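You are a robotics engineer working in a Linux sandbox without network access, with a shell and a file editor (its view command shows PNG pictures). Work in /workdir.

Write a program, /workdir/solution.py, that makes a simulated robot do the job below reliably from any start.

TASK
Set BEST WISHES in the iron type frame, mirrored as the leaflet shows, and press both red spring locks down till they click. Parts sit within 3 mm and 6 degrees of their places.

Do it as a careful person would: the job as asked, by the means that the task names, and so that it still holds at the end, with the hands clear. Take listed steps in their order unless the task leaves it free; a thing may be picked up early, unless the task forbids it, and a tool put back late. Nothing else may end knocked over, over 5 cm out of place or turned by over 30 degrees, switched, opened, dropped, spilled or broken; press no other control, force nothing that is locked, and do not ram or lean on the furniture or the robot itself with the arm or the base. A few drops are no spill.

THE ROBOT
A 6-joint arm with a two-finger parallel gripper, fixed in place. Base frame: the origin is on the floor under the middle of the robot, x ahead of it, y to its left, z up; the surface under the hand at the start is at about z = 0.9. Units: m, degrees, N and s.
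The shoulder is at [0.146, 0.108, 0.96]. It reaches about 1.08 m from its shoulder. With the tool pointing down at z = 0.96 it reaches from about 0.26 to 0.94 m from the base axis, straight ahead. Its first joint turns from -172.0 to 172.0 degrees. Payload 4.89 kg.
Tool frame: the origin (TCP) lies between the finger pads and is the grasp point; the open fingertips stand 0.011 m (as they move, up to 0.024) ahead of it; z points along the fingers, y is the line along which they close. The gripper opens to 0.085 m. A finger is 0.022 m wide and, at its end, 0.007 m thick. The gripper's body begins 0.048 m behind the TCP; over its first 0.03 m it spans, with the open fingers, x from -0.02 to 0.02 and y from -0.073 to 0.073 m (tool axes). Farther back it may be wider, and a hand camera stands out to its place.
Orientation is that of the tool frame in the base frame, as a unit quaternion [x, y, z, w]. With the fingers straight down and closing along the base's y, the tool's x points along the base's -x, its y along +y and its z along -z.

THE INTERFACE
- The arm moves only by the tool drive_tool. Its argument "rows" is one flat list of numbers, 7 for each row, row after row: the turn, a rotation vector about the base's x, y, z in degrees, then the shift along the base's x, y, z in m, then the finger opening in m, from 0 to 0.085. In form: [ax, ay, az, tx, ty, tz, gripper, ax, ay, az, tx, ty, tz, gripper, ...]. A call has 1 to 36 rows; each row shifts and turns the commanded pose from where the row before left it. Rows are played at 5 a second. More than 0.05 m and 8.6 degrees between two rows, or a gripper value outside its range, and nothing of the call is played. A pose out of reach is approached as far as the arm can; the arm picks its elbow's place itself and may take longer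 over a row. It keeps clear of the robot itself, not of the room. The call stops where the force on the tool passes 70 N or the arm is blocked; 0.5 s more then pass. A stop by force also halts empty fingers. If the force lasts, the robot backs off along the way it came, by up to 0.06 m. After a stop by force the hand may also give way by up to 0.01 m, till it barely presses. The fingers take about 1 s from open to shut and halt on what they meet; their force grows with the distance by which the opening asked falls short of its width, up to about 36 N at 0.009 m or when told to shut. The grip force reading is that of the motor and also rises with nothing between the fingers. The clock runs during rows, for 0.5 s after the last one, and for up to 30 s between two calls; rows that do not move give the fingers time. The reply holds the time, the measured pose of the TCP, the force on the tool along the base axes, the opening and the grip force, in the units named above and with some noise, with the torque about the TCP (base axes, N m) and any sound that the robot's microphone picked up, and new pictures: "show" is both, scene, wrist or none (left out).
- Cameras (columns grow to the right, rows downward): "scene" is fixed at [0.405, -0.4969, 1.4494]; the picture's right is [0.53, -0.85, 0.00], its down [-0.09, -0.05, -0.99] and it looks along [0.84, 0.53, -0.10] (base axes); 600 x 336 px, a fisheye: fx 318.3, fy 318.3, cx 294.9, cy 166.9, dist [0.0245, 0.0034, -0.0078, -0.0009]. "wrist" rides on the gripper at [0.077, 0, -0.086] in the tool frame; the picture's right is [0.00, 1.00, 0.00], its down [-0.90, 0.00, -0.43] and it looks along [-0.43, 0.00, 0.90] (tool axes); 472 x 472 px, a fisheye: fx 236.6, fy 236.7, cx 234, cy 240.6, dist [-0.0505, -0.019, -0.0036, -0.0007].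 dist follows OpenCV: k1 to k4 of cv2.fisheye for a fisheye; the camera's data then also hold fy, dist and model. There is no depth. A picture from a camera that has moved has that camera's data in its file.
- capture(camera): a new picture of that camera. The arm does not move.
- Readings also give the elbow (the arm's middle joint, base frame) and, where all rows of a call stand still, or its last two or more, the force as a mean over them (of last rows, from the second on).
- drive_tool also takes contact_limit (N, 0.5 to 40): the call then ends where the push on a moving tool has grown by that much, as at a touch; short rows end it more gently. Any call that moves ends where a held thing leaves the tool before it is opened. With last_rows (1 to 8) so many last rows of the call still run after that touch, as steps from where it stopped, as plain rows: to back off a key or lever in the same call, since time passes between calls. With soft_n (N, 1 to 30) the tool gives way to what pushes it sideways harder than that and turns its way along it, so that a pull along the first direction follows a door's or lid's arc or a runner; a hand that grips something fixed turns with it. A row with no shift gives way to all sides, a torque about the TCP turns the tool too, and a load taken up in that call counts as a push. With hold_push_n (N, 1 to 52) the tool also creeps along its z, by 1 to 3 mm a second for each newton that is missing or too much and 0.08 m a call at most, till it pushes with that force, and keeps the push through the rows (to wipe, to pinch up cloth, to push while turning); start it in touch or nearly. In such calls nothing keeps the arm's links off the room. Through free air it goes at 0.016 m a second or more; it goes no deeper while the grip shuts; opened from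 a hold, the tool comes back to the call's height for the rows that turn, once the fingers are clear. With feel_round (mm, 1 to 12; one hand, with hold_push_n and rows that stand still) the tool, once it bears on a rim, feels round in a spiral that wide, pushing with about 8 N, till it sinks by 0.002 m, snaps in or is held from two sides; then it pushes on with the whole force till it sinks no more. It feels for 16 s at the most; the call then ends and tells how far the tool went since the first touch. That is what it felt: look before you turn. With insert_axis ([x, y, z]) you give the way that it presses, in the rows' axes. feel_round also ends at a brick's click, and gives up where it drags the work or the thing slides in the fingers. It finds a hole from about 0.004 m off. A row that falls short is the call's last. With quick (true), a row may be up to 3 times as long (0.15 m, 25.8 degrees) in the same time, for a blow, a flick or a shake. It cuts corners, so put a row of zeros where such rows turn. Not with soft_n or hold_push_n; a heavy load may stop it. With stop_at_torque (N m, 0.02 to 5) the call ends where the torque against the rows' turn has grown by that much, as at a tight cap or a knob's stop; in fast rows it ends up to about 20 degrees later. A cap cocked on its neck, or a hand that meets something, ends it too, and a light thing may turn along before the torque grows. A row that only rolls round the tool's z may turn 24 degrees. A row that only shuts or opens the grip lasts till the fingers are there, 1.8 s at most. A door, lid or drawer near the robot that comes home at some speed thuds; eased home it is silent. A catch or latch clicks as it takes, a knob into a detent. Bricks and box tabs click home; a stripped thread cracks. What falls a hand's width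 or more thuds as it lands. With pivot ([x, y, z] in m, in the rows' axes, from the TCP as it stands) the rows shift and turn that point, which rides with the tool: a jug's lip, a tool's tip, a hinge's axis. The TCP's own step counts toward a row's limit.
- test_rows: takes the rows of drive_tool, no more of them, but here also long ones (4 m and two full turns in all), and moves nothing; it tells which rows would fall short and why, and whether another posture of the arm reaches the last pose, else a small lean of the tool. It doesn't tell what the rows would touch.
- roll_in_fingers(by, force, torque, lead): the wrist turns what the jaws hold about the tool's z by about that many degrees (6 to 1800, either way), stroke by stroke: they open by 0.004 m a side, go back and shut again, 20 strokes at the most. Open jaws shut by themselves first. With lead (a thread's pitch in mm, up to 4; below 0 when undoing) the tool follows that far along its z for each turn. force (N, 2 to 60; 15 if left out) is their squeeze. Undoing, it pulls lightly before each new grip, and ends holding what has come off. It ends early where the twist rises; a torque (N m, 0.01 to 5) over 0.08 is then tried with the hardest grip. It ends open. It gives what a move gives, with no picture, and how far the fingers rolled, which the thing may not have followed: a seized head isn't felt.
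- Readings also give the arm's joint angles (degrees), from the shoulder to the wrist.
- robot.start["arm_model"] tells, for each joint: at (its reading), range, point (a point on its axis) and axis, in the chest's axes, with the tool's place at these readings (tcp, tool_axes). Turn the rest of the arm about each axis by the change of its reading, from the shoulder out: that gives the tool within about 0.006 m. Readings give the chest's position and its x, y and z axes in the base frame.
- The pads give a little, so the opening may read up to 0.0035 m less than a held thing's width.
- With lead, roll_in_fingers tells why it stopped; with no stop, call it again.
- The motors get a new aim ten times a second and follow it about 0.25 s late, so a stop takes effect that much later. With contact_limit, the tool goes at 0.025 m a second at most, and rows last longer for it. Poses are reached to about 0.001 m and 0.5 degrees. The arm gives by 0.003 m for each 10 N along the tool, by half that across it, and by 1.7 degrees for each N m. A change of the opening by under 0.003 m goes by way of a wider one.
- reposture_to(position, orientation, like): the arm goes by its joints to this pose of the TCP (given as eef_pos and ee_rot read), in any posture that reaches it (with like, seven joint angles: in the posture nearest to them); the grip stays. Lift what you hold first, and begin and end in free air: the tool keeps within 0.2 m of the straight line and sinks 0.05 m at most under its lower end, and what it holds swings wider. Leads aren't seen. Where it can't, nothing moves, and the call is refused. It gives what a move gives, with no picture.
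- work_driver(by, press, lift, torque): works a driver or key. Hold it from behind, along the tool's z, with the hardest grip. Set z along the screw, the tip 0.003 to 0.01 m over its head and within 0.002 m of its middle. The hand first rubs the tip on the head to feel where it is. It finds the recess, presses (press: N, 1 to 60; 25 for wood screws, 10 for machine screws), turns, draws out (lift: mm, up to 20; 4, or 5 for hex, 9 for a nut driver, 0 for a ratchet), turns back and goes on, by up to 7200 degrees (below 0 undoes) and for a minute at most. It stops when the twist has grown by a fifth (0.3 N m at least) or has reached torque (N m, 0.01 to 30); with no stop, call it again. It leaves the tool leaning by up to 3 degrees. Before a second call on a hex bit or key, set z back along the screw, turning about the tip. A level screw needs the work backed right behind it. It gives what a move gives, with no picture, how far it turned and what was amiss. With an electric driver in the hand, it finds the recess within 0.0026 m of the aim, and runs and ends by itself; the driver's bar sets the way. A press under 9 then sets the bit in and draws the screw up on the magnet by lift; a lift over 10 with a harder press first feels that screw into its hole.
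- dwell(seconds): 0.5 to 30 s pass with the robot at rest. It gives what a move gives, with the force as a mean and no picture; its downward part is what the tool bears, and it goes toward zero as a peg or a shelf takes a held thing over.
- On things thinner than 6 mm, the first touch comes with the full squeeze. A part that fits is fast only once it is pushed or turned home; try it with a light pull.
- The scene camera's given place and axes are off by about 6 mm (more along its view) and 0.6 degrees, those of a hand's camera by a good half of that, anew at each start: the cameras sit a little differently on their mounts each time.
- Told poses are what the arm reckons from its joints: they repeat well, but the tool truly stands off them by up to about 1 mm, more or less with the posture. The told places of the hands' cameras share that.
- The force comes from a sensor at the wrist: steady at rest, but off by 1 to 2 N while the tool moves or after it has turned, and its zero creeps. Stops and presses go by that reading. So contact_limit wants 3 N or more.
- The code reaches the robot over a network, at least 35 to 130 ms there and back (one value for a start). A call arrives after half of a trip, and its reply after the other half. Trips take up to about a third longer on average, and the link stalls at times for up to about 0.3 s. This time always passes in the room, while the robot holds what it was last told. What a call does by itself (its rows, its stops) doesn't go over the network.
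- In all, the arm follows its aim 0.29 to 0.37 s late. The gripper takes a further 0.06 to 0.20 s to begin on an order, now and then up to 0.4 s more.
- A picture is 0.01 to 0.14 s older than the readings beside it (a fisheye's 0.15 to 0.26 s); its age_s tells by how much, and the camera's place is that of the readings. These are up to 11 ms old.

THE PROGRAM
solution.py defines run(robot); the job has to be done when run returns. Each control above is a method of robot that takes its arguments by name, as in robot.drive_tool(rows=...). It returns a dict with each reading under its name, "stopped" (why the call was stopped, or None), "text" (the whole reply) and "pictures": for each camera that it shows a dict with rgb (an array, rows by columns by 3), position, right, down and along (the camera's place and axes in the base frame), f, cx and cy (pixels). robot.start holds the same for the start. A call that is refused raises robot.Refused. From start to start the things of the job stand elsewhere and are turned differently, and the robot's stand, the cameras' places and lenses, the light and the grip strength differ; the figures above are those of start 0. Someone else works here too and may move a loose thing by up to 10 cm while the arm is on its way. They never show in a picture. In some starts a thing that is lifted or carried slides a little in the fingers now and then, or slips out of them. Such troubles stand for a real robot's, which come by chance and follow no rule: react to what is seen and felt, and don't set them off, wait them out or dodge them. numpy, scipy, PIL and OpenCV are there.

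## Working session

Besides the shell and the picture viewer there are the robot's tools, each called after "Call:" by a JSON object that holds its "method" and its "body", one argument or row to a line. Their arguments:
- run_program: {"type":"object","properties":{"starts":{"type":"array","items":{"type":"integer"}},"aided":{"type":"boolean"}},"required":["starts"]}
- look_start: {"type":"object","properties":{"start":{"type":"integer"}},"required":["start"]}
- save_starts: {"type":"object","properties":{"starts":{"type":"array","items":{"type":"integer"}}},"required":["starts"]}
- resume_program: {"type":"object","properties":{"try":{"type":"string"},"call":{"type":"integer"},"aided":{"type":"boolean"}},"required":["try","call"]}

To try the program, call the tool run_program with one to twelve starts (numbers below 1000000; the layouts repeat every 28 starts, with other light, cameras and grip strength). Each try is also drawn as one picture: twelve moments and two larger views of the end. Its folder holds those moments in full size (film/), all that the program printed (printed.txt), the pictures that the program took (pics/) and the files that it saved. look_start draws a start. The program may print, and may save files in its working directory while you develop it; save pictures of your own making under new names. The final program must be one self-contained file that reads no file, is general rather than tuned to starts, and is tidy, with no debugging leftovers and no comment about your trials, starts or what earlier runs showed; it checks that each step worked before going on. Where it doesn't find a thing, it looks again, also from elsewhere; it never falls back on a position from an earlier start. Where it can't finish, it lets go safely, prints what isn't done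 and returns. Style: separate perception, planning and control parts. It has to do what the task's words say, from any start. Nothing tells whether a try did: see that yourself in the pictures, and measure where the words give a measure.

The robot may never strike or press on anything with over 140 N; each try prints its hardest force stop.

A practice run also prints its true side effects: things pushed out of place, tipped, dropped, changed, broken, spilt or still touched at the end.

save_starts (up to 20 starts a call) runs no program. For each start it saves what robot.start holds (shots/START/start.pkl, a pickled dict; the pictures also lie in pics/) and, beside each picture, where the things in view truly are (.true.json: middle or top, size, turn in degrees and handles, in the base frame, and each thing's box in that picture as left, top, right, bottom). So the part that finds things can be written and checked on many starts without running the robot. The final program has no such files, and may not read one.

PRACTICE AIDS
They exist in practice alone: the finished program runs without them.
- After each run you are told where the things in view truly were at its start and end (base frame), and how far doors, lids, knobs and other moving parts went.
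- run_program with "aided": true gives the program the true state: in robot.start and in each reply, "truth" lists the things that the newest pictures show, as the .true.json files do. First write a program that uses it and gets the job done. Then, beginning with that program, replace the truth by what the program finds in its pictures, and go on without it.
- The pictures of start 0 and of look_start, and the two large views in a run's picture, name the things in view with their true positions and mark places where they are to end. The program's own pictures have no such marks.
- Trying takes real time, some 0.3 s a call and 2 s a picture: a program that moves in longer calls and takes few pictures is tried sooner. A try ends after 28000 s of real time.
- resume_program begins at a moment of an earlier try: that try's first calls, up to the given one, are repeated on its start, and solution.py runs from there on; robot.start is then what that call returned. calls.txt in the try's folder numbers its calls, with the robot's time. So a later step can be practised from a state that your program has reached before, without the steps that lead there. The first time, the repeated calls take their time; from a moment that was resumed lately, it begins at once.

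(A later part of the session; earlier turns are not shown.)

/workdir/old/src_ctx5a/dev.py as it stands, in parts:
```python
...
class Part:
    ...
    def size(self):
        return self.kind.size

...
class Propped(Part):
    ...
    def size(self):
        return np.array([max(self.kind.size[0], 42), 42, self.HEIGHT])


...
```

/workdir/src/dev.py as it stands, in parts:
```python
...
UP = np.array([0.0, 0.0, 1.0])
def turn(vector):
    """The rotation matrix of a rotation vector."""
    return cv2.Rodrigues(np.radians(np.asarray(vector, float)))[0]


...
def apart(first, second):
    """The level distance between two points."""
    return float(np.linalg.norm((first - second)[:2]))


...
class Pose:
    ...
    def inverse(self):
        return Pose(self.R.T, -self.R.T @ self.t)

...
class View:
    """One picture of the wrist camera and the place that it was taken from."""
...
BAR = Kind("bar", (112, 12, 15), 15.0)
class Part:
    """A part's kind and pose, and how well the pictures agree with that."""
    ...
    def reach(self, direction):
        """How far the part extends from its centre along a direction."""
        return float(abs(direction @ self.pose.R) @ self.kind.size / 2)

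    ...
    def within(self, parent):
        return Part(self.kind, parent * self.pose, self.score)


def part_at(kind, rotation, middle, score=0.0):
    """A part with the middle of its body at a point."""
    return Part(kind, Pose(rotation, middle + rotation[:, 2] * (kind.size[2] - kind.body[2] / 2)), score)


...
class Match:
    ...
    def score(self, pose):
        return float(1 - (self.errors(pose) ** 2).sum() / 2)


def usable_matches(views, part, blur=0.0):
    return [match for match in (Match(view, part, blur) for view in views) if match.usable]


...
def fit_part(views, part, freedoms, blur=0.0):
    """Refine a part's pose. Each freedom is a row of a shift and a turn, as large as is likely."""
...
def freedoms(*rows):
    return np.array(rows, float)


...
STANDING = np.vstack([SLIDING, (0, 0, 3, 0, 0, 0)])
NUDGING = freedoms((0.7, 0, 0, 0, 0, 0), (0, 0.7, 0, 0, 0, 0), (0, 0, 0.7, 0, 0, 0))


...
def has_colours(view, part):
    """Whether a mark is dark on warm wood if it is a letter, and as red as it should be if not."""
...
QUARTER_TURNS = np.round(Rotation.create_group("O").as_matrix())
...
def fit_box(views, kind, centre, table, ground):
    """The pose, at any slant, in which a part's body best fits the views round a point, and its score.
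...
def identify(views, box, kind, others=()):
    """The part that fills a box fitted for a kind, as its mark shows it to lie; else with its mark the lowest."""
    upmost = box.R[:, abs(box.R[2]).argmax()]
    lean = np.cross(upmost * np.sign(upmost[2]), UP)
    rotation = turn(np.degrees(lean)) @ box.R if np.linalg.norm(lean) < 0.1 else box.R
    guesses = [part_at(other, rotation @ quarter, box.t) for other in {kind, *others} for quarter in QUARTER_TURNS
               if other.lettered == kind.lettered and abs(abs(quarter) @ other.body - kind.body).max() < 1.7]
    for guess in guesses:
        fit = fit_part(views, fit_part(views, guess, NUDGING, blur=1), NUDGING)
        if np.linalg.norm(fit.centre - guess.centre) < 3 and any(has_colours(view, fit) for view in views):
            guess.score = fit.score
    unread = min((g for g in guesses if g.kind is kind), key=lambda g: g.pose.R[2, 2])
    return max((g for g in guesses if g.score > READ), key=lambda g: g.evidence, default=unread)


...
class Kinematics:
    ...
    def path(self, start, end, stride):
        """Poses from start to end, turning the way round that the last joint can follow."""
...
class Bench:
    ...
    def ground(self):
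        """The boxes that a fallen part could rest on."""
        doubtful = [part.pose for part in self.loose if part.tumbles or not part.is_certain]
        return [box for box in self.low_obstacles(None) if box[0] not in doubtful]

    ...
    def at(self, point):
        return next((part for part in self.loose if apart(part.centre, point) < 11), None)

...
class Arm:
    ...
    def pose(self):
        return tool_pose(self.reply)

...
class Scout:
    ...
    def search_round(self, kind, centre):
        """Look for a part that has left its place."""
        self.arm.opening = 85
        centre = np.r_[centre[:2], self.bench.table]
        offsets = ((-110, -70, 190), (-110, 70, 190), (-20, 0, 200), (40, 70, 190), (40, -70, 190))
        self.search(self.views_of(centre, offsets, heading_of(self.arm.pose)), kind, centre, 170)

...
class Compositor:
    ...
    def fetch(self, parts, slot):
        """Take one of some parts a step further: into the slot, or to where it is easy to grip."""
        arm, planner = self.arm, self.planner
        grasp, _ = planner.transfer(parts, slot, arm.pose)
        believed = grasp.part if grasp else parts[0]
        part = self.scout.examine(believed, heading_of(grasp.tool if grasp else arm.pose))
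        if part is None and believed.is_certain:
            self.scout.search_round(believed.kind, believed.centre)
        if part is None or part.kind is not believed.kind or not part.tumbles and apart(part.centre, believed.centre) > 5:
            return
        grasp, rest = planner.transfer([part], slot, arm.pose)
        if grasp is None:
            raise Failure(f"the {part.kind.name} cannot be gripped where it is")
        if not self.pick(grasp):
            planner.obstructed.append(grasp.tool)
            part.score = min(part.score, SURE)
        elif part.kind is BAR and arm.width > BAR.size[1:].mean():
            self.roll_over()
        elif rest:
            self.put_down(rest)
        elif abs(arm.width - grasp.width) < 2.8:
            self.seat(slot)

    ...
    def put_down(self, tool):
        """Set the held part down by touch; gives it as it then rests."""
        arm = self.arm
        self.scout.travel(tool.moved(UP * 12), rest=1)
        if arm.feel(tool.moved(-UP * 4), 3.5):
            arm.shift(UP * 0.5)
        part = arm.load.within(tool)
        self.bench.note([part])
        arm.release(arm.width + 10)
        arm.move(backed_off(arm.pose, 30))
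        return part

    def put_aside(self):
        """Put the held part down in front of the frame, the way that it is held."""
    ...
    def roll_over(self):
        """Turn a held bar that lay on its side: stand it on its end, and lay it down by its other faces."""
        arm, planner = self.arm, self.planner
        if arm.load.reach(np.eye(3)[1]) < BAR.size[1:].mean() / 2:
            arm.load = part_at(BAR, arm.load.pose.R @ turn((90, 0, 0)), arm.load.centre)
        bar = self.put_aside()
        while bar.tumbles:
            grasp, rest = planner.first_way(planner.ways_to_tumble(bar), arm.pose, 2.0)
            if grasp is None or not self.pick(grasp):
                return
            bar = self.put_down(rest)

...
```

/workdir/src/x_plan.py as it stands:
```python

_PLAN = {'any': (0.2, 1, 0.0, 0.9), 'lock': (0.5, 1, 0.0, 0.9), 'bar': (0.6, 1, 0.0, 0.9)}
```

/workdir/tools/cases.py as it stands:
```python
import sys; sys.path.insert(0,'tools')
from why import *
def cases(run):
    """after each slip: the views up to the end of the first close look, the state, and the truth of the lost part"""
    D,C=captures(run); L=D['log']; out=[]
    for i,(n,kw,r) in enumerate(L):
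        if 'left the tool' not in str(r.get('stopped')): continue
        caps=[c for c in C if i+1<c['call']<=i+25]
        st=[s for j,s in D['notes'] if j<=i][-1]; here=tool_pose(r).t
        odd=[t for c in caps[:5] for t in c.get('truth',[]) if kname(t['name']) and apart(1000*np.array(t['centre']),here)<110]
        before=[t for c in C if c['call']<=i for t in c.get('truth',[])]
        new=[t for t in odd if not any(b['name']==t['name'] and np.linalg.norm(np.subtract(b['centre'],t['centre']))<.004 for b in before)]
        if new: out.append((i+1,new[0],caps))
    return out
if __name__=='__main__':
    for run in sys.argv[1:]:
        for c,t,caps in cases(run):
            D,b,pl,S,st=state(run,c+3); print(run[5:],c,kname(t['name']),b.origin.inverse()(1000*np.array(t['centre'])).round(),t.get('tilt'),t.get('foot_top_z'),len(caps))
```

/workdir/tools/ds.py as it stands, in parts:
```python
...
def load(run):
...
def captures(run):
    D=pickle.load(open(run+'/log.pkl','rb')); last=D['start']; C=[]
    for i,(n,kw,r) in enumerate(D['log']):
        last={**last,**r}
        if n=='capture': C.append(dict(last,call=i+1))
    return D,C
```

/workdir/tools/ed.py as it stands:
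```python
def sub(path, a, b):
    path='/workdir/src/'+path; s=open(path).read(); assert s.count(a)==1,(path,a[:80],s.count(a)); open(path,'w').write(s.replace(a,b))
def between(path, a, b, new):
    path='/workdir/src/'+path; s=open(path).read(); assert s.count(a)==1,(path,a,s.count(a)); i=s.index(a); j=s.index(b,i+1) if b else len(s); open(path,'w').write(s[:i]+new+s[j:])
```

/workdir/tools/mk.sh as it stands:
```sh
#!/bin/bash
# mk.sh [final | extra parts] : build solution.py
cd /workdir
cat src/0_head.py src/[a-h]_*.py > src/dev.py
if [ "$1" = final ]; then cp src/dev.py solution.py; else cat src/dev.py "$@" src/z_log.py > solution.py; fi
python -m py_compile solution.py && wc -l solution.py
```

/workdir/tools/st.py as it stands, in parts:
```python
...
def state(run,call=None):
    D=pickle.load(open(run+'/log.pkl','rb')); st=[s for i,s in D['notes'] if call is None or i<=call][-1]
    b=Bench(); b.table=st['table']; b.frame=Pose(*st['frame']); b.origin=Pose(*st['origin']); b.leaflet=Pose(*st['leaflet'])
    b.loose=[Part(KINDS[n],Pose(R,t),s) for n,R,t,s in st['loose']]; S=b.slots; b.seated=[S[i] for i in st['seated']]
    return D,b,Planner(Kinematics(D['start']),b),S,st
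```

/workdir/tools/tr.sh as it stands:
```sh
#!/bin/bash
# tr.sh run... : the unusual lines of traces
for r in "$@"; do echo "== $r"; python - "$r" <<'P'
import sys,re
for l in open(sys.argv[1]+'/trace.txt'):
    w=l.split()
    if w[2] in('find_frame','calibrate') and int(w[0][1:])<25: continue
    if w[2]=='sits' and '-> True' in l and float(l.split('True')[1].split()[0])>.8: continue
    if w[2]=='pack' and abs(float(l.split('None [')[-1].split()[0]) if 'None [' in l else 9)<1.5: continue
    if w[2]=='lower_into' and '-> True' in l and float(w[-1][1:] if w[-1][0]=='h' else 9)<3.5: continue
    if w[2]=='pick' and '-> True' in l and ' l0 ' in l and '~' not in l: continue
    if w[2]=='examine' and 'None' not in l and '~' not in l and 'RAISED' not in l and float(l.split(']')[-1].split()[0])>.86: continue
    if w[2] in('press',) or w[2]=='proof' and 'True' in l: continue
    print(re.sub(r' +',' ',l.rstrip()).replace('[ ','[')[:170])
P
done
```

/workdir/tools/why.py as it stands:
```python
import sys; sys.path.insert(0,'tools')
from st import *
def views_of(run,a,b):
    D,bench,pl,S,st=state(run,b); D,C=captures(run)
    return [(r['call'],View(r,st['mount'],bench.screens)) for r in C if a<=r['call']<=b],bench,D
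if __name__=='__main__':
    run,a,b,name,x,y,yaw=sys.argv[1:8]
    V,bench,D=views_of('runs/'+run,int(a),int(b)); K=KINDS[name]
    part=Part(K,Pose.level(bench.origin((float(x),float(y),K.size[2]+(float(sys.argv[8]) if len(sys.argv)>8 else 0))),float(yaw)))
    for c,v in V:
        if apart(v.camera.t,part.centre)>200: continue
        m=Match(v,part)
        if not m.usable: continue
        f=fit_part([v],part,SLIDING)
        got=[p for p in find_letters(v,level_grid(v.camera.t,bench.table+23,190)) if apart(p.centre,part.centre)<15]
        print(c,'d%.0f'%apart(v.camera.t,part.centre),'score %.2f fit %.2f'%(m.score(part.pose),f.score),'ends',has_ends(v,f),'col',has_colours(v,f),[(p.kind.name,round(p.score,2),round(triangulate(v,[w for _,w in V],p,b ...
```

```bash
cd /workdir; tools/tr.sh runs/028_start8 | head -60; tools/tr.sh runs/028_start{7,9,2} | cut -c1-140 | head -120
```

```text
== runs/028_start8
c60 t88 take_stock . -> None | **BEEHILOSSSTWbll cpu32
c69 t134 ! None INJECTED: the held thing left the tool [9.6 -37.6 71.6]
c92 t179 examine_all_round bar~~~[15.3 -77.5 14.7] 0.00 . -> bar~~~[15.1 -77.3 15.1] 0.80 fit 0.99 cpu6
c92 t179 examine bar~~~[15.3 -77.5 14.7] 0.00 22.0 -> bar~~~[15.1 -77.3 15.1] 0.80 cpu7
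c92 t179 search_round bar . -> None bar~~~[15.1 -77.3 15.1] 0.80 L[-33.1 -65.1 15.5] 0.79 | **BEEHILLOSSSTWbll cpu17
c104 t209 examine_all_round bar~~~[15.1 -77.3 15.1] 0.80 . -> bar~~~[15.8 -77.7 14.7] 0.82 fit 0.98 cpu7
c104 t209 examine bar~~~[15.1 -77.3 15.1] 0.80 -159.0 -> bar~~~[15.8 -77.7 14.7] 0.82 cpu8
c108 t223 pick G(bar~~~[15.8 -77.7 14.7] 0.82 h-24 l0 w15) -> True w15.1
c114 t240 put_down [0. -151.7 39.7] -> bar~~~[0. -152. 13.1] 0.82
c114 t240 put_aside -> bar~~~[0. -152. 13.1] 0.82
c118 t247 pick G(bar~~~[0. -152. 13.1] 0.82 h-90 l-50 w15) -> True w14.9
c124 t265 put_down [-8.7 -143.3 78.6] -> bar~~~[0.1 -152.1 56.8] 0.82
c128 t277 pick G(bar~~~[0.1 -152.1 56.8] 0.82 h45 l-50 w26) -> True w12.0
c133 t287 put_down [-0. -171. 26.4] -> bar[0. -150.9 7.4] 0.82
c133 t287 roll_over -> None
c146 t312 examine_all_round bar[0.5 -150. 7.5] 0.96 . -> bar~~[0.6 -150.4 7.6] 0.94 fit 1.05 cpu7
c146 t312 examine bar[0. -150.9 7.4] 0.82 -37.5 -> bar~~[0.6 -150.4 7.6] 0.94 cpu8
c151 t334 pick G(bar~~[0.6 -150.4 7.6] 0.94 h-90 l0 w12) -> True w12.0
c156 t341 put_down [0. -152. 28.5] -> bar~~[0. -151.6 7. ] 0.94
c169 t371 examine_all_round bar~~[0. -151.6 7. ] 0.94 . -> bar~~[-0.3 -151.8 7.6] 0.93 fit 1.05 cpu7
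c169 t371 examine bar~~[0. -151.6 7. ] 0.94 135.2 -> bar~~[-0.3 -151.8 7.6] 0.93 cpu8
c174 t393 pick G(bar~~[-0.3 -151.8 7.6] 0.93 h-89 l0 w12) -> True w12.0
c179 t401 put_down [0. -152. 28.5] -> bar~~[0. -152.1 7.9] 0.93
c192 t431 examine_all_round bar~~[0. -152.1 7.9] 0.93 . -> bar~~[-0.4 -151.2 7.7] 0.93 fit 1.04 cpu8
c192 t431 examine bar~~[0. -152.1 7.9] 0.93 135.2 -> bar~~[-0.4 -151.2 7.7] 0.93 cpu9
c197 t453 pick G(bar~~[-0.4 -151.2 7.7] 0.93 h-90 l0 w12) -> True w12.0
c202 t460 put_down [0. -152. 28.5] -> bar~~[0. -151.9 6.9] 0.93
c215 t490 examine_all_round bar~~[0. -151.9 6.9] 0.93 . -> bar~~[-0.1 -152.6 7.7] 0.93 fit 1.04 cpu6
c215 t490 examine bar~~[0. -151.9 6.9] 0.93 135.2 -> bar~~[-0.1 -152.6 7.7] 0.93 cpu7
c220 t510 pick G(bar~~[-0.1 -152.6 7.7] 0.93 h-90 l0 w12) -> True w12.0
c225 t517 put_down [0. -152. 28.5] -> bar~~[0. -152.4 7.6] 0.93
c238 t547 examine_all_round bar~~[0. -152.4 7.6] 0.93 . -> bar~~[-0.1 -152.7 7.8] 0.93 fit 1.05 cpu8
c238 t547 examine bar~~[0. -152.4 7.6] 0.93 135.2 -> bar~~[-0.1 -152.7 7.8] 0.93 cpu9
c243 t569 pick G(bar~~[-0.1 -152.7 7.8] 0.93 h-90 l0 w12) -> True w12.0
c248 t577 put_down [0. -152. 28.5] -> bar~~[0. -152.6 7.2] 0.93
c261 t607 examine_all_round bar~~[0. -152.6 7.2] 0.93 . -> bar~~[0.1 -152.1 7.7] 0.93 fit 1.05 cpu6
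c261 t607 examine bar~~[0. -152.6 7.2] 0.93 135.2 -> bar~~[0.1 -152.1 7.7] 0.93 cpu8
c266 t627 pick G(bar~~[0.1 -152.1 7.7] 0.93 h-90 l0 w12) -> True w12.0
c271 t634 put_down [0. -152. 28.5] -> bar~~[0. -151.8 7.4] 0.93
c284 t664 examine_all_round bar~~[0. -151.8 7.4] 0.93 . -> bar~~[0.3 -152.2 7.9] 0.93 fit 1.05 cpu8
c284 t664 examine bar~~[0. -151.8 7.4] 0.93 135.2 -> bar~~[0.3 -152.2 7.9] 0.93 cpu9
c289 t687 pick G(bar~~[0.3 -152.2 7.9] 0.93 h-90 l0 w12) -> True w12.0
c294 t694 put_down [0. -152. 28.5] -> bar~~[0. -151.5 7.8] 0.93
c307 t724 examine_all_round bar~~[0. -151.5 7.8] 0.93 . -> bar~~[0.2 -150.9 7.4] 0.93 fit 1.05 cpu8
c307 t724 examine bar~~[0. -151.5 7.8] 0.93 135.2 -> bar~~[0.2 -150.9 7.4] 0.93 cpu9
c312 t746 pick G(bar~~[0.2 -150.9 7.4] 0.93 h-90 l0 w12) -> True w12.0
c317 t754 put_down [0. -152. 28.5] -> bar~~[0. -151.9 6.9] 0.93
c330 t783 examine_all_round bar~~[0. -151.9 6.9] 0.93 . -> bar~~[-0.5 -152.3 7.4] 0.93 fit 1.05 cpu8
c330 t783 examine bar~~[0. -151.9 6.9] 0.93 135.2 -> bar~~[-0.5 -152.3 7.4] 0.93 cpu9
c335 t806 pick G(bar~~[-0.5 -152.3 7.4] 0.93 h-90 l0 w12) -> True w12.0
c340 t813 put_down [0. -152. 28.5] -> bar~~[0. -151.9 7.9] 0.93
c353 t843 examine_all_round bar~~[0. -151.9 7.9] 0.93 . -> bar~~[-0.1 -152.1 7.5] 0.93 fit 1.05 cpu8
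c353 t843 examine bar~~[0. -151.9 7.9] 0.93 135.2 -> bar~~[-0.1 -152.1 7.5] 0.93 cpu10
c358 t866 pick G(bar~~[-0.1 -152.1 7.5] 0.93 h-90 l0 w12) -> True w12.0
c363 t874 put_down [0. -152. 28.5] -> bar~~[0. -151.2 7.3] 0.93
c376 t904 examine_all_round bar~~[0. -151.2 7.3] 0.93 . -> bar~~[0.1 -151.3 7.9] 0.93 fit 1.04 cpu9
c376 t904 examine bar~~[0. -151.2 7.3] 0.93 135.2 -> bar~~[0.1 -151.3 7.9] 0.93 cpu10
c381 t927 pick G(bar~~[0.1 -151.3 7.9] 0.93 h-90 l0 w12) -> True w12.0
c386 t935 put_down [0. -152. 28.5] -> bar~~[0. -151.8 8. ] 0.93
== runs/028_start7
c62 t102 take_stock . -> None | **BEEHILOSSSTWbll cpu31
c88 t167 ! None INJECTED: the held thing left the tool [21.4 -168.9 81.9]
c99 t177 search_round * . -> None | **BEEHILOSSSTWll cpu3
c163 t277 ! None INJECTED: the held thing left the tool [-25.6 0.3 83.2]
c186 t344 examine_all_round E~~~[10.6 20.2 29.6] 0.00 . -> E~~~[11.2 20.2 30.6] 0.88 fit 1.02
c186 t344 examine E~~~[10.6 20.2 29.6] 0.00 45.2 -> E~~~[11.2 20.2 30.6] 0.88 cpu3
c186 t344 search_round E . -> None E~~~[11.2 20.2 30.6] 0.88 | *BEEHILOSSWll cpu44
c199 t381 examine_all_round E~~~[11.2 20.2 30.6] 0.88 . -> E~~~[11.3 20.2 30.8] 0.90 fit 0.98
c199 t381 examine E~~~[11.2 20.2 30.6] 0.88 106.4 -> E~~~[11.3 20.2 30.8] 0.90 cpu4
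c204 t399 pick G(E~~~[11.3 20.2 30.8] 0.90 h-117 l0 w13) -> True w13.3
c209 t408 put_down [-74. -120. 46.8] -> E~~~[-79.7 -120. 15.4] 0.90
c294 t531 examine_all_round E~~~[-79.7 -120. 15.4] 0.90 . -> E~[-72.1 -119.9 10.3] 0.95 fit 0.90 cpu3
c294 t531 examine E~~~[-79.7 -120. 15.4] 0.90 -135.0 -> E~[-72.1 -119.9 10.3] 0.95 cpu4
c298 t542 pick G(E~[-72.1 -119.9 10.3] 0.95 h-1 l-50 w13) -> True w12.9
c303 t551 put_down [-94.8 -120. 26.9] -> E[-80.4 -120. 11.6] 0.95
c332 t603 ! None INJECTED: the held thing left the tool [-223.5 -70.5 82.6]
c343 t613 search_round H . -> None *[-51.1 15.3 11.5] 0.79 | *HILOSWll cpu5
c430 t740 ! None INJECTED: the held thing left the tool [81.7 -114.9 81. ]
c441 t750 search_round lock . -> None *[-51.1 15.3 11.5] 0.79 | *LOll cpu6
c455 t777 ! snap stopped in row 3: the force on the tool changed by [49.4 17.2 53.3]
c483 t816 ! snap stopped in row 14: the force on the tool changed b [49.6 -17. 58.1]
== runs/028_start9
c64 t104 take_stock . -> None | **BEEHILOSSSTWbll cpu34
c91 t172 ! None INJECTED: the held thing left the tool [101.1 -190.7 83. ]
c102 t181 search_round * . -> None | **BEEHILOSSSTWll cpu4
c125 t219 examine T[186.4 58.8 15.5] 0.94 -58.0 -> None
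c135 t230 search_round T . -> None | *BEEHILOSSSTWll cpu5
c181 t305 ! None INJECTED: the held thing left the tool [24.6 -1.5 81.4]
c204 t368 examine_all_round E~[78.8 -9.7 19.5] 0.00 . -> E~[80.1 -9.7 19.4] 0.92 fit 0.99
c204 t368 examine E~[78.8 -9.7 19.5] 0.00 -135.3 -> E~[80.1 -9.7 19.4] 0.92 cpu4
c204 t368 search_round E . -> None E~[80.1 -9.7 19.4] 0.92 | *BEEHILOSSWll cpu50
c247 t440 examine *[-225.9 155.1 11.5] 0.88 148.8 -> *[-225.8 154.9 11.5] 0.84
c251 t447 pick G(*[-225.8 154.9 11.5] 0.84 h-77 l-15 w21) -> True w20.7
c256 t456 put_down [80. -124.7 35.5] -> *[80. -119.8 11.5] 0.84
c306 t536 examine_all_round E~[80.1 -9.7 19.4] 0.92 . -> E~[79.8 -9.6 19.6] 0.91 fit 1.00
c306 t536 examine E~[80.1 -9.7 19.4] 0.92 39.9 -> E~[79.8 -9.6 19.6] 0.91 cpu3
c310 t545 pick G(E~[79.8 -9.6 19.6] 0.91 h-3 l0 w21) -> True w20.7
c315 t552 put_down [86. -120. 26.3] -> E~[80. -120. 5.8] 0.91
c329 t585 examine_all_round E~[80. -120. 5.8] 0.91 . -> E~[80.6 -119.5 6.3] 0.91 fit 0.90 cpu3
c329 t585 examine E~[80. -120. 5.8] 0.91 -134.9 -> E~[80.6 -119.5 6.3] 0.91 cpu4
c333 t596 pick G(E~[80.6 -119.5 6.3] 0.91 h0 l-50 w21) -> True w20.7
c338 t605 put_down [61.3 -120. 26.7] -> E[80.4 -120. 12.1] 0.91
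c365 t642 ! None INJECTED: the held thing left the tool [-114.8 -112.7 81.8]
c388 t699 examine_all_round H~[15.8 -143.3 7.2] 0.00 . -> H~[15.1 -142.8 8. ] 0.86 fit 0.91
c388 t699 examine H~[15.8 -143.3 7.2] 0.00 -57.6 -> H~[15.1 -142.8 8. ] 0.86
c388 t699 search_round H . -> None H~[15.1 -142.8 8. ] 0.86 | HILOSWll cpu39
c400 t721 examine_all_round H~[15.1 -142.8 8. ] 0.86 . -> H~[15.1 -142.7 7.9] 0.87 fit 0.91 cpu3
c400 t721 examine H~[15.1 -142.8 8. ] 0.86 -20.3 -> H~[15.1 -142.7 7.9] 0.87 cpu4
c404 t734 pick G(H~[15.1 -142.7 7.9] 0.87 h113 l-50 w21) -> True w20.7
c409 t744 put_down [80. -137.2 26.7] -> H[80. -120.2 11.1] 0.87
c465 t823 sits I[9.9 -16.9 24.5] 0.00 . -> True 0.73 [-0.6 0.3] -1.5
c477 t846 examine_all_round W[-79.1 124.2 11.5] 0.83 . -> W[-79.1 124.2 11.5] 0.83 fit 0.78 cpu4
c477 t846 examine W[-79.4 124. 11.5] 0.91 -130.3 -> W[-79.1 124.2 11.5] 0.83 cpu5
c504 t895 ! None INJECTED: the held thing left the tool [17.7 77.2 80.6]
c527 t940 examine_all_round lock[13.4 84.3 10.5] 0.96 . -> lock[13.4 84.3 10.5] 0.96 fit 0.91 cpu3
c527 t940 search_round lock . -> None | LOll cpu14
c540 t961 ! snap stopped in row 8: the force on the tool changed by [48.5 17.2 55.1]
c541 t962 lower_into lock[43.2 16.9 23.5] 0.00 -> True h4.7
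c571 t1004 ! snap stopped in row 14: the force on the tool changed b [49.9 -16.8 57.9]
== runs/028_start2
c60 t85 take_stock . -> None | **BEEHILOSSSTWbll cpu32
c69 t129 ! None INJECTED: the held thing left the tool [191.6 -158.1 73.5]
c80 t139 search_round bar . -> None | **BEEHILOSSSTWbll cpu5
c148 t248 ! None INJECTED: the held thing left the tool [-5.9 -38.1 82.1]
c171 t306 examine_all_round S~[27.9 -90.1 6.9] 0.00 . -> S~[26.2 -89.7 7.5] 0.00 fit 0.98
c171 t306 examine S~[27.9 -90.1 6.9] 0.00 -104.2 -> S~[26.2 -89.7 7.5] 0.00 cpu4
c171 t306 search_round S . -> None S~[26.2 -89.7 7.5] 0.00 | *BEEHILOSSSWll cpu56
c194 t342 examine E[-88.8 -104.6 11.5] 0.97 -69.4 -> None
c204 t352 search_round E . -> None S~[26.2 -89.7 7.5] 0.00 | *BEEHILOSSWll cpu9
c326 t544 examine_all_round S~[26.2 -89.7 7.5] 0.00 . -> S~[26.5 -90.5 7.3] 0.00 fit 0.99
c326 t544 examine S~[26.2 -89.7 7.5] 0.00 -17.7 -> S~[26.5 -90.5 7.3] 0.00 cpu3
c330 t554 pick G(S~[26.5 -90.5 7.3] 0.00 h117 l0 w27) -> True w23.2
c335 t562 put_down [-80. -120. 26.7] -> S~[-80. -120. 7.3] 0.00
c347 t585 examine_all_round S~[-80. -120. 7.3] 0.00 . -> S~[-79.6 -120.3 7.1] 0.90 fit 0.92
c347 t585 examine S~[-80. -120. 7.3] 0.00 57.2 -> S~[-79.6 -120.3 7.1] 0.90 cpu4
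c351 t596 pick G(S~[-79.6 -120.3 7.1] 0.90 h-180 l-50 w21) -> True w20.7
c356 t605 put_down [-61.7 -120. 26.7] -> S[-80.5 -120. 11.7] 0.90
c423 t704 ! None INJECTED: the held thing left the tool [-25.4 1. 80.5]
c434 t714 search_round lock . -> None | LOll cpu10
c447 t745 put_down [-40. -126. 34.5] -> lock[-40. -120.8 10.6] 0.95
c489 t807 ! snap stopped in row 13: the force on the tool changed b [49.1 17.2 58. ]
c494 t814 ! snap stopped in row 14: the force on the tool changed b [49.8 -17.3 58. ]
```

```bash
cd /workdir && cat tools/crops.py; python tools/crops.py runs/027_start4:312-324:60.5,-120.5,7.4 2>&1 | tail -3
```

```text
import sys; sys.path.insert(0,'tools')
from ds import *
# crops.py run:c1,c2..:x,y,z (origin frame) ... : one row per argument
rows=[]
for a in sys.argv[1:]:
    run,cs,p=a.split(':'); D,C=captures('runs/'+run); N=dict(D['notes']); C={r['call']:r for r in C}; ims=[]
    cs=[c for x in cs.split(',') for c in ([k for k in C if int(x.split('-')[0])<=k<=int(x.split('-')[-1])])]
    for c in cs:
        v=View(C[c],N[c]['mount']); P=Pose(*N[c]['origin'])(np.array(p.split(','),float)) if p!='tcp' else v.tool((0,0,20))
        u=v.project(P); im=cv2.resize(cv2.getRectSubPix(v.rgb,(90,90),tuple(map(float,u))),None,fx=2.2,fy=2.2,interpolation=cv2.INTER_CUBIC)
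        im=np.ascontiguousarray(np.clip(im*200/np.percentile(im,97),0,255)[...,::-1].astype(np.uint8)); cv2.putText(im,'c%d'%c,(3,14),0,.5,(0,255,255),1); ims.append(im)
    rows.append(ims)
n=max(map(len,rows)); cv2.imwrite('v/a.png',np.vstack([np.hstack(r+[r[0]*0]*(n-len(r))) for r in rows]))
    D=pickle.load(open(run+'/log.pkl','rb')); last=D['start']; C=[]
                  ~~~~^^^^^^^^^^^^^^^^^^^^^
FileNotFoundError: [Errno 2] No such file or directory: 'runs/runs/027_start4/log.pkl'
```

```bash
cd /workdir && python tools/crops.py 027_start4:312-324:60.5,-120.5,7.4 028_start2:159-171:26,-90,7.4 028_start2:313-326:26,-90,7.4 2>&1 | tail -3
```

```text
(no output)
```

View /workdir/v/a.png

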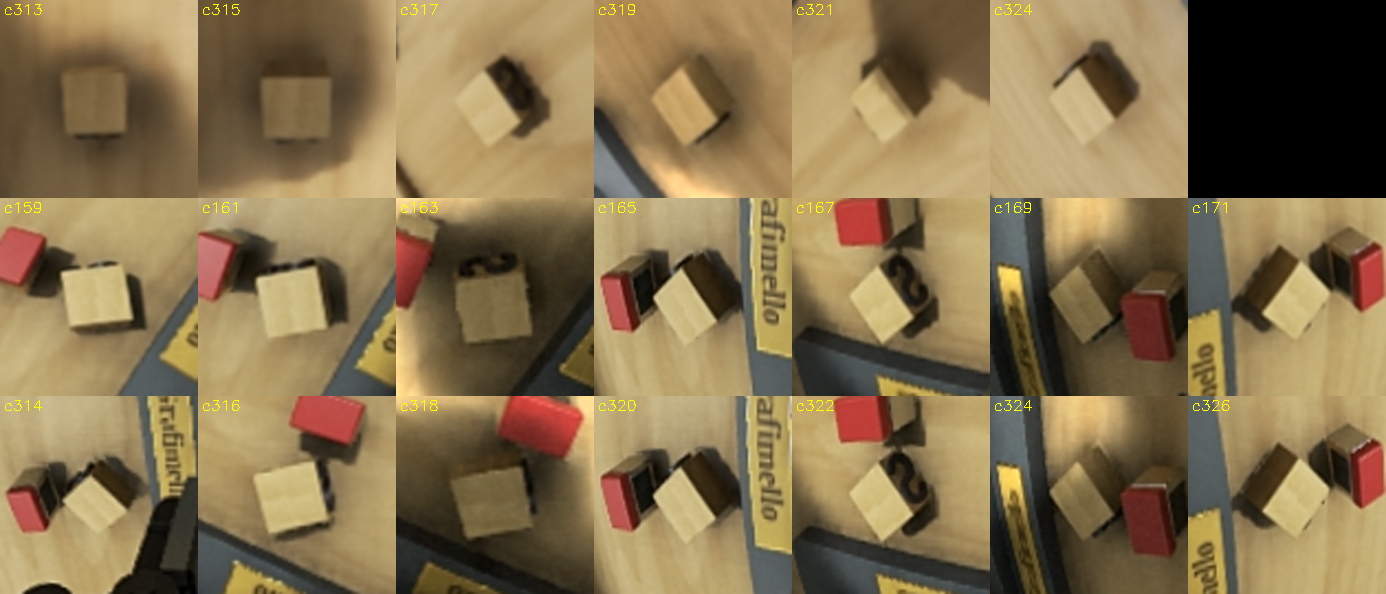

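```bash
cd /workdir && cat > tools/unread.py <<'E'
import sys; sys.path.insert(0,'tools')
from cases import *
def case(run,a,z,p,k):
    D,C=captures('runs/'+run); D,b,pl,S,st=state('runs/'+run,z); V=[View(r,st['mount'],b.screens) for r in C if a<=r['call']<=z][-6:]
    K=KINDS[k]; c=b.origin(p); b.loose=[q for q in b.loose if apart(q.centre,c)>10]
    box,fit=fit_box(V,K,c,b.table,b.ground()); print(run,z,'fit %.2f'%fit, box.R[2].round(2))
    upmost = box.R[:, abs(box.R[2]).argmax()]; lean = np.cross(upmost * np.sign(upmost[2]), UP); R=turn(np.degrees(lean))@box.R
    for q in QUARTER_TURNS:
        if abs(abs(q)@K.body-K.body).max()<1.7:
            g=part_at(K,R@q,box.t); f1=fit_part(V,g,NUDGING,blur=1); f=fit_part(V,f1,NUDGING)
            print('  ',g.pose.R[:,2].round(1),'%.2f %.2f'%(f1.score,f.score),(f.centre-g.centre).round(1),[has_colours(v,f) for v in V],[round(m.score(f.pose),2) for m in usable_matches(V,f)])
case('027_start4',312,324,(60.5,-120.5,7.4),'S'); case('028_start2',161,171,(26,-90,7.4),'S'); case('027_start0',63,73,(286,11,7.2),'E')
E
python tools/unread.py
```

```text
027_start4 324 fit 0.93 [-1.00 -0.01 -0.01]
   [ 0.70 -0.70  0.00] 0.22 0.26 [-1.70  0.10  0.60] [False, False, False, False, False, np.True_] [0.26]
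   [ 0.70 -0.70  0.00] 0.22 0.26 [-1.70  0.10  0.60] [False, False, False, False, False, np.True_] [0.26]
   [-0.70  0.70 -0.00] 0.16 0.19 [-0.20 -1.50 -0.10] [False, False, False, np.False_, False, False] [0.19]
   [-0.70  0.70 -0.00] 0.16 0.19 [-0.20 -1.50 -0.10] [False, False, False, np.False_, False, False] [0.19]
   [0.70 0.70 0.00] 0.85 0.86 [-1.90 -2.20 -3.20] [False, False, np.True_, False, False, False] [0.86]
   [-0.70 -0.70 -0.00] 0.34 0.36 [0.40 1.60 0.20] [False, False, False, False, np.False_, False] [0.36]
   [-0.70 -0.70 -0.00] 0.35 0.36 [0.30 1.40 0.40] [False, False, False, False, np.False_, False] [0.36]
   [0.70 0.70 0.00] 0.85 0.86 [-1.90 -2.20 -3.20] [False, False, np.True_, False, False, False] [0.86]
028_start2 171 fit 0.98 [-1.00  0.03 -0.00]
   [-0.10 -1.00  0.00] 0.25 0.26 [-1.80  0.40  0.20] [False, False, False, False, False, np.True_] [0.26]
   [-0.10 -1.00  0.00] 0.25 0.26 [-1.80  0.40  0.20] [False, False, False, False, False, np.True_] [0.26]
   [ 0.10  1.00 -0.00] 0.91 0.94 [ 0.00 -3.10 -3.20] [False, False, False, np.True_, False, False] [0.94]
   [ 0.10  1.00 -0.00] 0.91 0.94 [ 0.00 -3.10 -3.20] [False, False, False, np.True_, False, False] [0.94]
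   [ 1.00 -0.10 -0.00] 0.30 0.27 [ 0.30 -0.80  0.20] [False, False, np.False_, False, False, False] [0.27]
   [-1.00  0.10  0.00] 0.21 0.24 [ 1.00 -1.60  0.60] [False, False, False, False, np.False_, False] [0.24]
   [-1.00  0.10  0.00] 0.21 0.24 [ 1.00 -1.60  0.60] [False, False, False, False, np.False_, False] [0.24]
   [ 1.00 -0.10 -0.00] 0.30 0.27 [ 0.30 -0.80  0.20] [False, False, np.False_, False, False, False] [0.27]
027_start0 73 fit 0.91 [-1.00  0.00 -0.01]
   [ 0.60 -0.80  0.00] 0.56 0.52 [ 0.10  0.30 -2.50] [False, False, False, False, np.True_] [0.52]
   [ 0.60 -0.80  0.00] 0.54 0.57 [-1.10  1.70 -0.30] [False, False, False, False, np.False_] [0.57]
   [-0.60  0.80 -0.00] 0.27 0.31 [ 1.70 -1.50 -1.00] [False, False, np.False_, False, False] [0.31]
   [-0.60  0.80 -0.00] 0.13 0.11 [0.40 0.70 0.50] [False, False, np.False_, False, False] [0.11]
   [ 0.80  0.60 -0.00] 0.41 0.41 [-0.80 -0.30 -0.00] [False, np.True_, False, False, False] [0.41]
   [-0.80 -0.60  0.00] 0.32 0.31 [ 3.20 -1.30 -3.60] [False, False, False, np.False_, False] [0.32]
   [-0.80 -0.60  0.00] 0.45 0.47 [ 4.70 -0.20 -3.40] [False, False, False, np.True_, False] [0.47]
   [ 0.80  0.60 -0.00] 0.29 0.38 [-2.90 -2.20 -2.60] [False, np.False_, False, False, False] [0.38]
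```

```bash
cd /workdir && cp -r src old/src_ctx6a && python - <<'E'
import sys; sys.path.insert(0,'tools')
from ed import *
sub('d_parts.py','''NUDGING = freedoms((0.7, 0, 0, 0, 0, 0), (0, 0.7, 0, 0, 0, 0), (0, 0, 0.7, 0, 0, 0))
''','')
sub('d_parts.py','''        fit = fit_part(views, fit_part(views, guess, NUDGING, blur=1), NUDGING)
''','''        along_face = np.c_[0.7 * guess.pose.R.T[:2], np.zeros((2, 3))]
        fit = fit_part(views, fit_part(views, guess, along_face, blur=1), along_face)
''')
sub('d_parts.py','''    """A part with the middle of its body at a point."""
''','''    """A part with the middle of its body at a point. The bar is the same either way up."""
    if kind is BAR and rotation[2, 2] < 0:
        rotation = rotation @ turn((180, 0, 0))
''')
sub('h_job.py','''            self.scout.search_round(believed.kind, believed.centre)
        if part is None or''','''            self.scout.search_round(believed.kind, believed.centre)
            part = self.bench.at(believed.centre)
        if part is None or''')
sub('h_job.py','''elif part.kind is BAR and arm.width > BAR.size[1:].mean():''','''elif part.kind is BAR and (part.tumbles or arm.width > BAR.size[1:].mean()):''')
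sub('h_job.py','''        part = arm.load.within(tool)
''','''        part = Part(arm.load.kind, tool * arm.load.pose, score=0.9)
''')
between('h_job.py','''        if arm.load.reach(np.eye(3)[1]) <''','''            grasp, rest = planner.first_way''','''        held, middling = arm.load.within(arm.pose), BAR.size[1:].mean()
        if (2 * held.reach(arm.pose.R[:, 1]) > middling) != (arm.width > middling):
            arm.load = part_at(BAR, held.pose.R @ turn((90, 0, 0)), held.centre).within(arm.pose.inverse())
        bar = self.put_aside()
        while bar.tumbles == 1:
''')
E
tools/mk.sh src/x_plan.py; sed -i 's/f1=fit_part(V,g,NUDGING,blur=1)/NUDGING=np.c_[0.7*g.pose.R.T[:2],np.zeros((2,3))]; f1=fit_part(V,g,NUDGING,blur=1)/' tools/unread.py; python tools/unread.py | cut -c1-70; awk 'length>120' src/dev.py | wc -l;  awk 'length>110' src/dev.py | wc -l; awk 'length>100' src/dev.py | wc -l
```

```text
1968 solution.py
027_start4 324 fit 0.93 [-1.00 -0.01 -0.01]
   [ 0.70 -0.70  0.00] 0.22 0.26 [-0.70 -0.70  1.80] [False, False, Fa
   [ 0.70 -0.70  0.00] 0.22 0.26 [-0.70 -0.70  1.80] [False, False, Fa
   [-0.70  0.70 -0.00] 0.16 0.19 [-0.90 -0.90  0.80] [False, False, Fa
   [-0.70  0.70 -0.00] 0.16 0.19 [-0.90 -0.90  0.80] [False, False, Fa
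   [0.70 0.70 0.00] 0.83 0.83 [ 0.10 -0.10  0.00] [False, False, np.Tr
   [-0.70 -0.70 -0.00] 0.34 0.36 [-0.50  0.50  1.80] [False, False, Fa
   [-0.70 -0.70 -0.00] 0.34 0.36 [-0.50  0.50  1.80] [False, False, Fa
   [0.70 0.70 0.00] 0.83 0.83 [ 0.10 -0.10  0.00] [False, False, np.Tr
028_start2 171 fit 0.98 [-1.00  0.03 -0.00]
   [-0.10 -1.00  0.00] 0.25 0.28 [-1.80  0.20  1.00] [False, False, Fa
   [-0.10 -1.00  0.00] 0.25 0.28 [-1.80  0.20  1.00] [False, False, Fa
   [ 0.10  1.00 -0.00] 0.89 0.91 [ 0.30 -0.00  0.20] [False, False, Fa
   [ 0.10  1.00 -0.00] 0.89 0.91 [ 0.30 -0.00  0.20] [False, False, Fa
   [ 1.00 -0.10 -0.00] 0.30 0.27 [-0.10 -0.70 -0.20] [False, False, np
   [-1.00  0.10  0.00] 0.21 0.24 [-0.20 -1.60  1.90] [False, False, Fa
   [-1.00  0.10  0.00] 0.21 0.24 [-0.20 -1.60  1.90] [False, False, Fa
   [ 1.00 -0.10 -0.00] 0.30 0.27 [-0.10 -0.70 -0.20] [False, False, np
027_start0 73 fit 0.91 [-1.00  0.00 -0.01]
   [ 0.60 -0.80  0.00] 0.56 0.52 [ 0.20  0.20 -2.50] [False, False, Fa
   [ 0.60 -0.80  0.00] 0.51 0.53 [0.20 0.20 1.70] [False, False, False
   [-0.60  0.80 -0.00] 0.24 0.27 [0.30 0.30 1.30] [False, False, np.Fa
   [-0.60  0.80 -0.00] 0.13 0.11 [0.50 0.40 0.10] [False, False, np.Fa
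   [ 0.80  0.60 -0.00] 0.41 0.41 [-0.20  0.30  0.70] [False, np.True_,
   [-0.80 -0.60  0.00] 0.34 0.30 [ 2.00 -2.40 -2.00] [False, False, Fa
   [-0.80 -0.60  0.00] 0.42 0.45 [ 2.30 -2.80  0.20] [False, False, Fa
   [ 0.80  0.60 -0.00] 0.25 0.31 [-0.20  0.20  0.90] [False, np.False_
4
36
125
```

```bash
cd /workdir && python - <<'E'
import ast,re,collections
s=open('src/dev.py').read(); t=ast.parse(s)
names=[]
for n in ast.walk(t):
    if isinstance(n,(ast.FunctionDef,ast.ClassDef)): names.append(n.name)
    if isinstance(n,ast.Name) and isinstance(n.ctx,ast.Store): names.append(n.id)
    if isinstance(n,ast.Attribute) and isinstance(n.ctx,ast.Store): names.append(n.attr)
    if isinstance(n,ast.arg): names.append(n.arg)
for k in sorted(set(names)):
    if len(re.findall(r'\b%s\b'%k,s))<2: print('unused',k)
E
awk 'length>116 {print FILENAME": "FNR": "$0}' src/[0a-h]_*.py; grep -n "^class \|^def \|^# " src/dev.py | awk -F'[(:]' '{printf "%s ",$2}' | sed 's/def //g'
```

```text
unused __call__
unused __mul__
unused run
src/d_parts.py: 175:         return self.detail(self.view.sample("ink" if self.lettered else "redness", pose(self.points))) - self.pattern
src/d_parts.py: 432:             plain *= np.clip((warmth - 0.1) / 0.15, 0, 1) * np.clip((view.wood_redness + 0.16 - redness) / 0.06, 0, 1)
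src/d_parts.py: 495:     for kept, variants, step, sharpness in ((400, 20, 1.3, 0), (200, 25, 1.0, 0), (100, 30, 0.7, 1), (40, 50, 0.5, 1),
src/f_plan.py: 58:         boxes = [(self.leaflet * Pose(turn((-lean, 0, 0))), (-width / 2 - 3, -3, -80), (width / 2 + 3, 150, length)),
src/f_plan.py: 111:                 and not any(np.all(abs(self.frame.inverse()(point) - slot.centre) < (6, 6, 12)) for slot in self.seated))
src/f_plan.py: 126:                 - sum(slot.kind is kind for slot in self.seated) - sum(part.is_certain for part in self.stock(kind)))
src/f_plan.py: 202:         yield Grasp(part, rotation, along * (offset + 5 * np.tan(np.radians(lean))) + tip_level(part, rotation, up, depth))
src/f_plan.py: 330:         if part.tumbles in (1, 2) and part.kind is not BAR and (part.score > READ or self.bench.is_laid_out(part.centre[None])):
src/h_job.py: 82:             tools = [camera_at(bench.frame(place), bench.frame.yaw + heading) for *place, heading in self.CALIBRATION]
src/h_job.py: 94:         return [view for x, y in spots for view in self.views_of(origin((x, y, 0)), [(-45, 0, 200)], origin.yaw + 90)]
src/h_job.py: 248:         if part is None or part.kind is not believed.kind or not part.tumbles and apart(part.centre, believed.centre) > 5:
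# ---------------------------------------------------------------------------- # Geometry. Lengths are in millimetres and angles in degrees throughout. # ---------------------------------------------------------------------------- turn turn_vector wrap bearing unit towards apart lattice class Pose # ---------------------------------------------------------------------------- # Perception # ---------------------------------------------------------------------------- tool_pose inkiness class View hand_boxes fingertip_reach box_points rim_points search_frame frame_edges edge_errors fit_frame calibrate arc class Kind block across upright class Part part_at standardised class Match usable_matches agreement fit_part freedoms level_grid peaks letter_bank find_letters has_ends find_red_parts has_colours triangulate find_parts side_kernels find_plain_faces is_plain_wood find_lying_blocks find_marks class Patch box_scores ground_heights fit_box identify find_fallen find_leaflet distinct # ---------------------------------------------------------------------------- # Planning # ---------------------------------------------------------------------------- hand_rotation heading_of camera_at in_sight class Kinematics layout in_one_row zigzag box_distance hand_points class Bench class Grasp backed_off tip_level setting_grasps closing_axes lifting_grasps tumbling_grasps class Planner # ---------------------------------------------------------------------------- # Control # ---------------------------------------------------------------------------- class Slip class Bump class Failure retried class Arm class Scout class Compositor run 
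```

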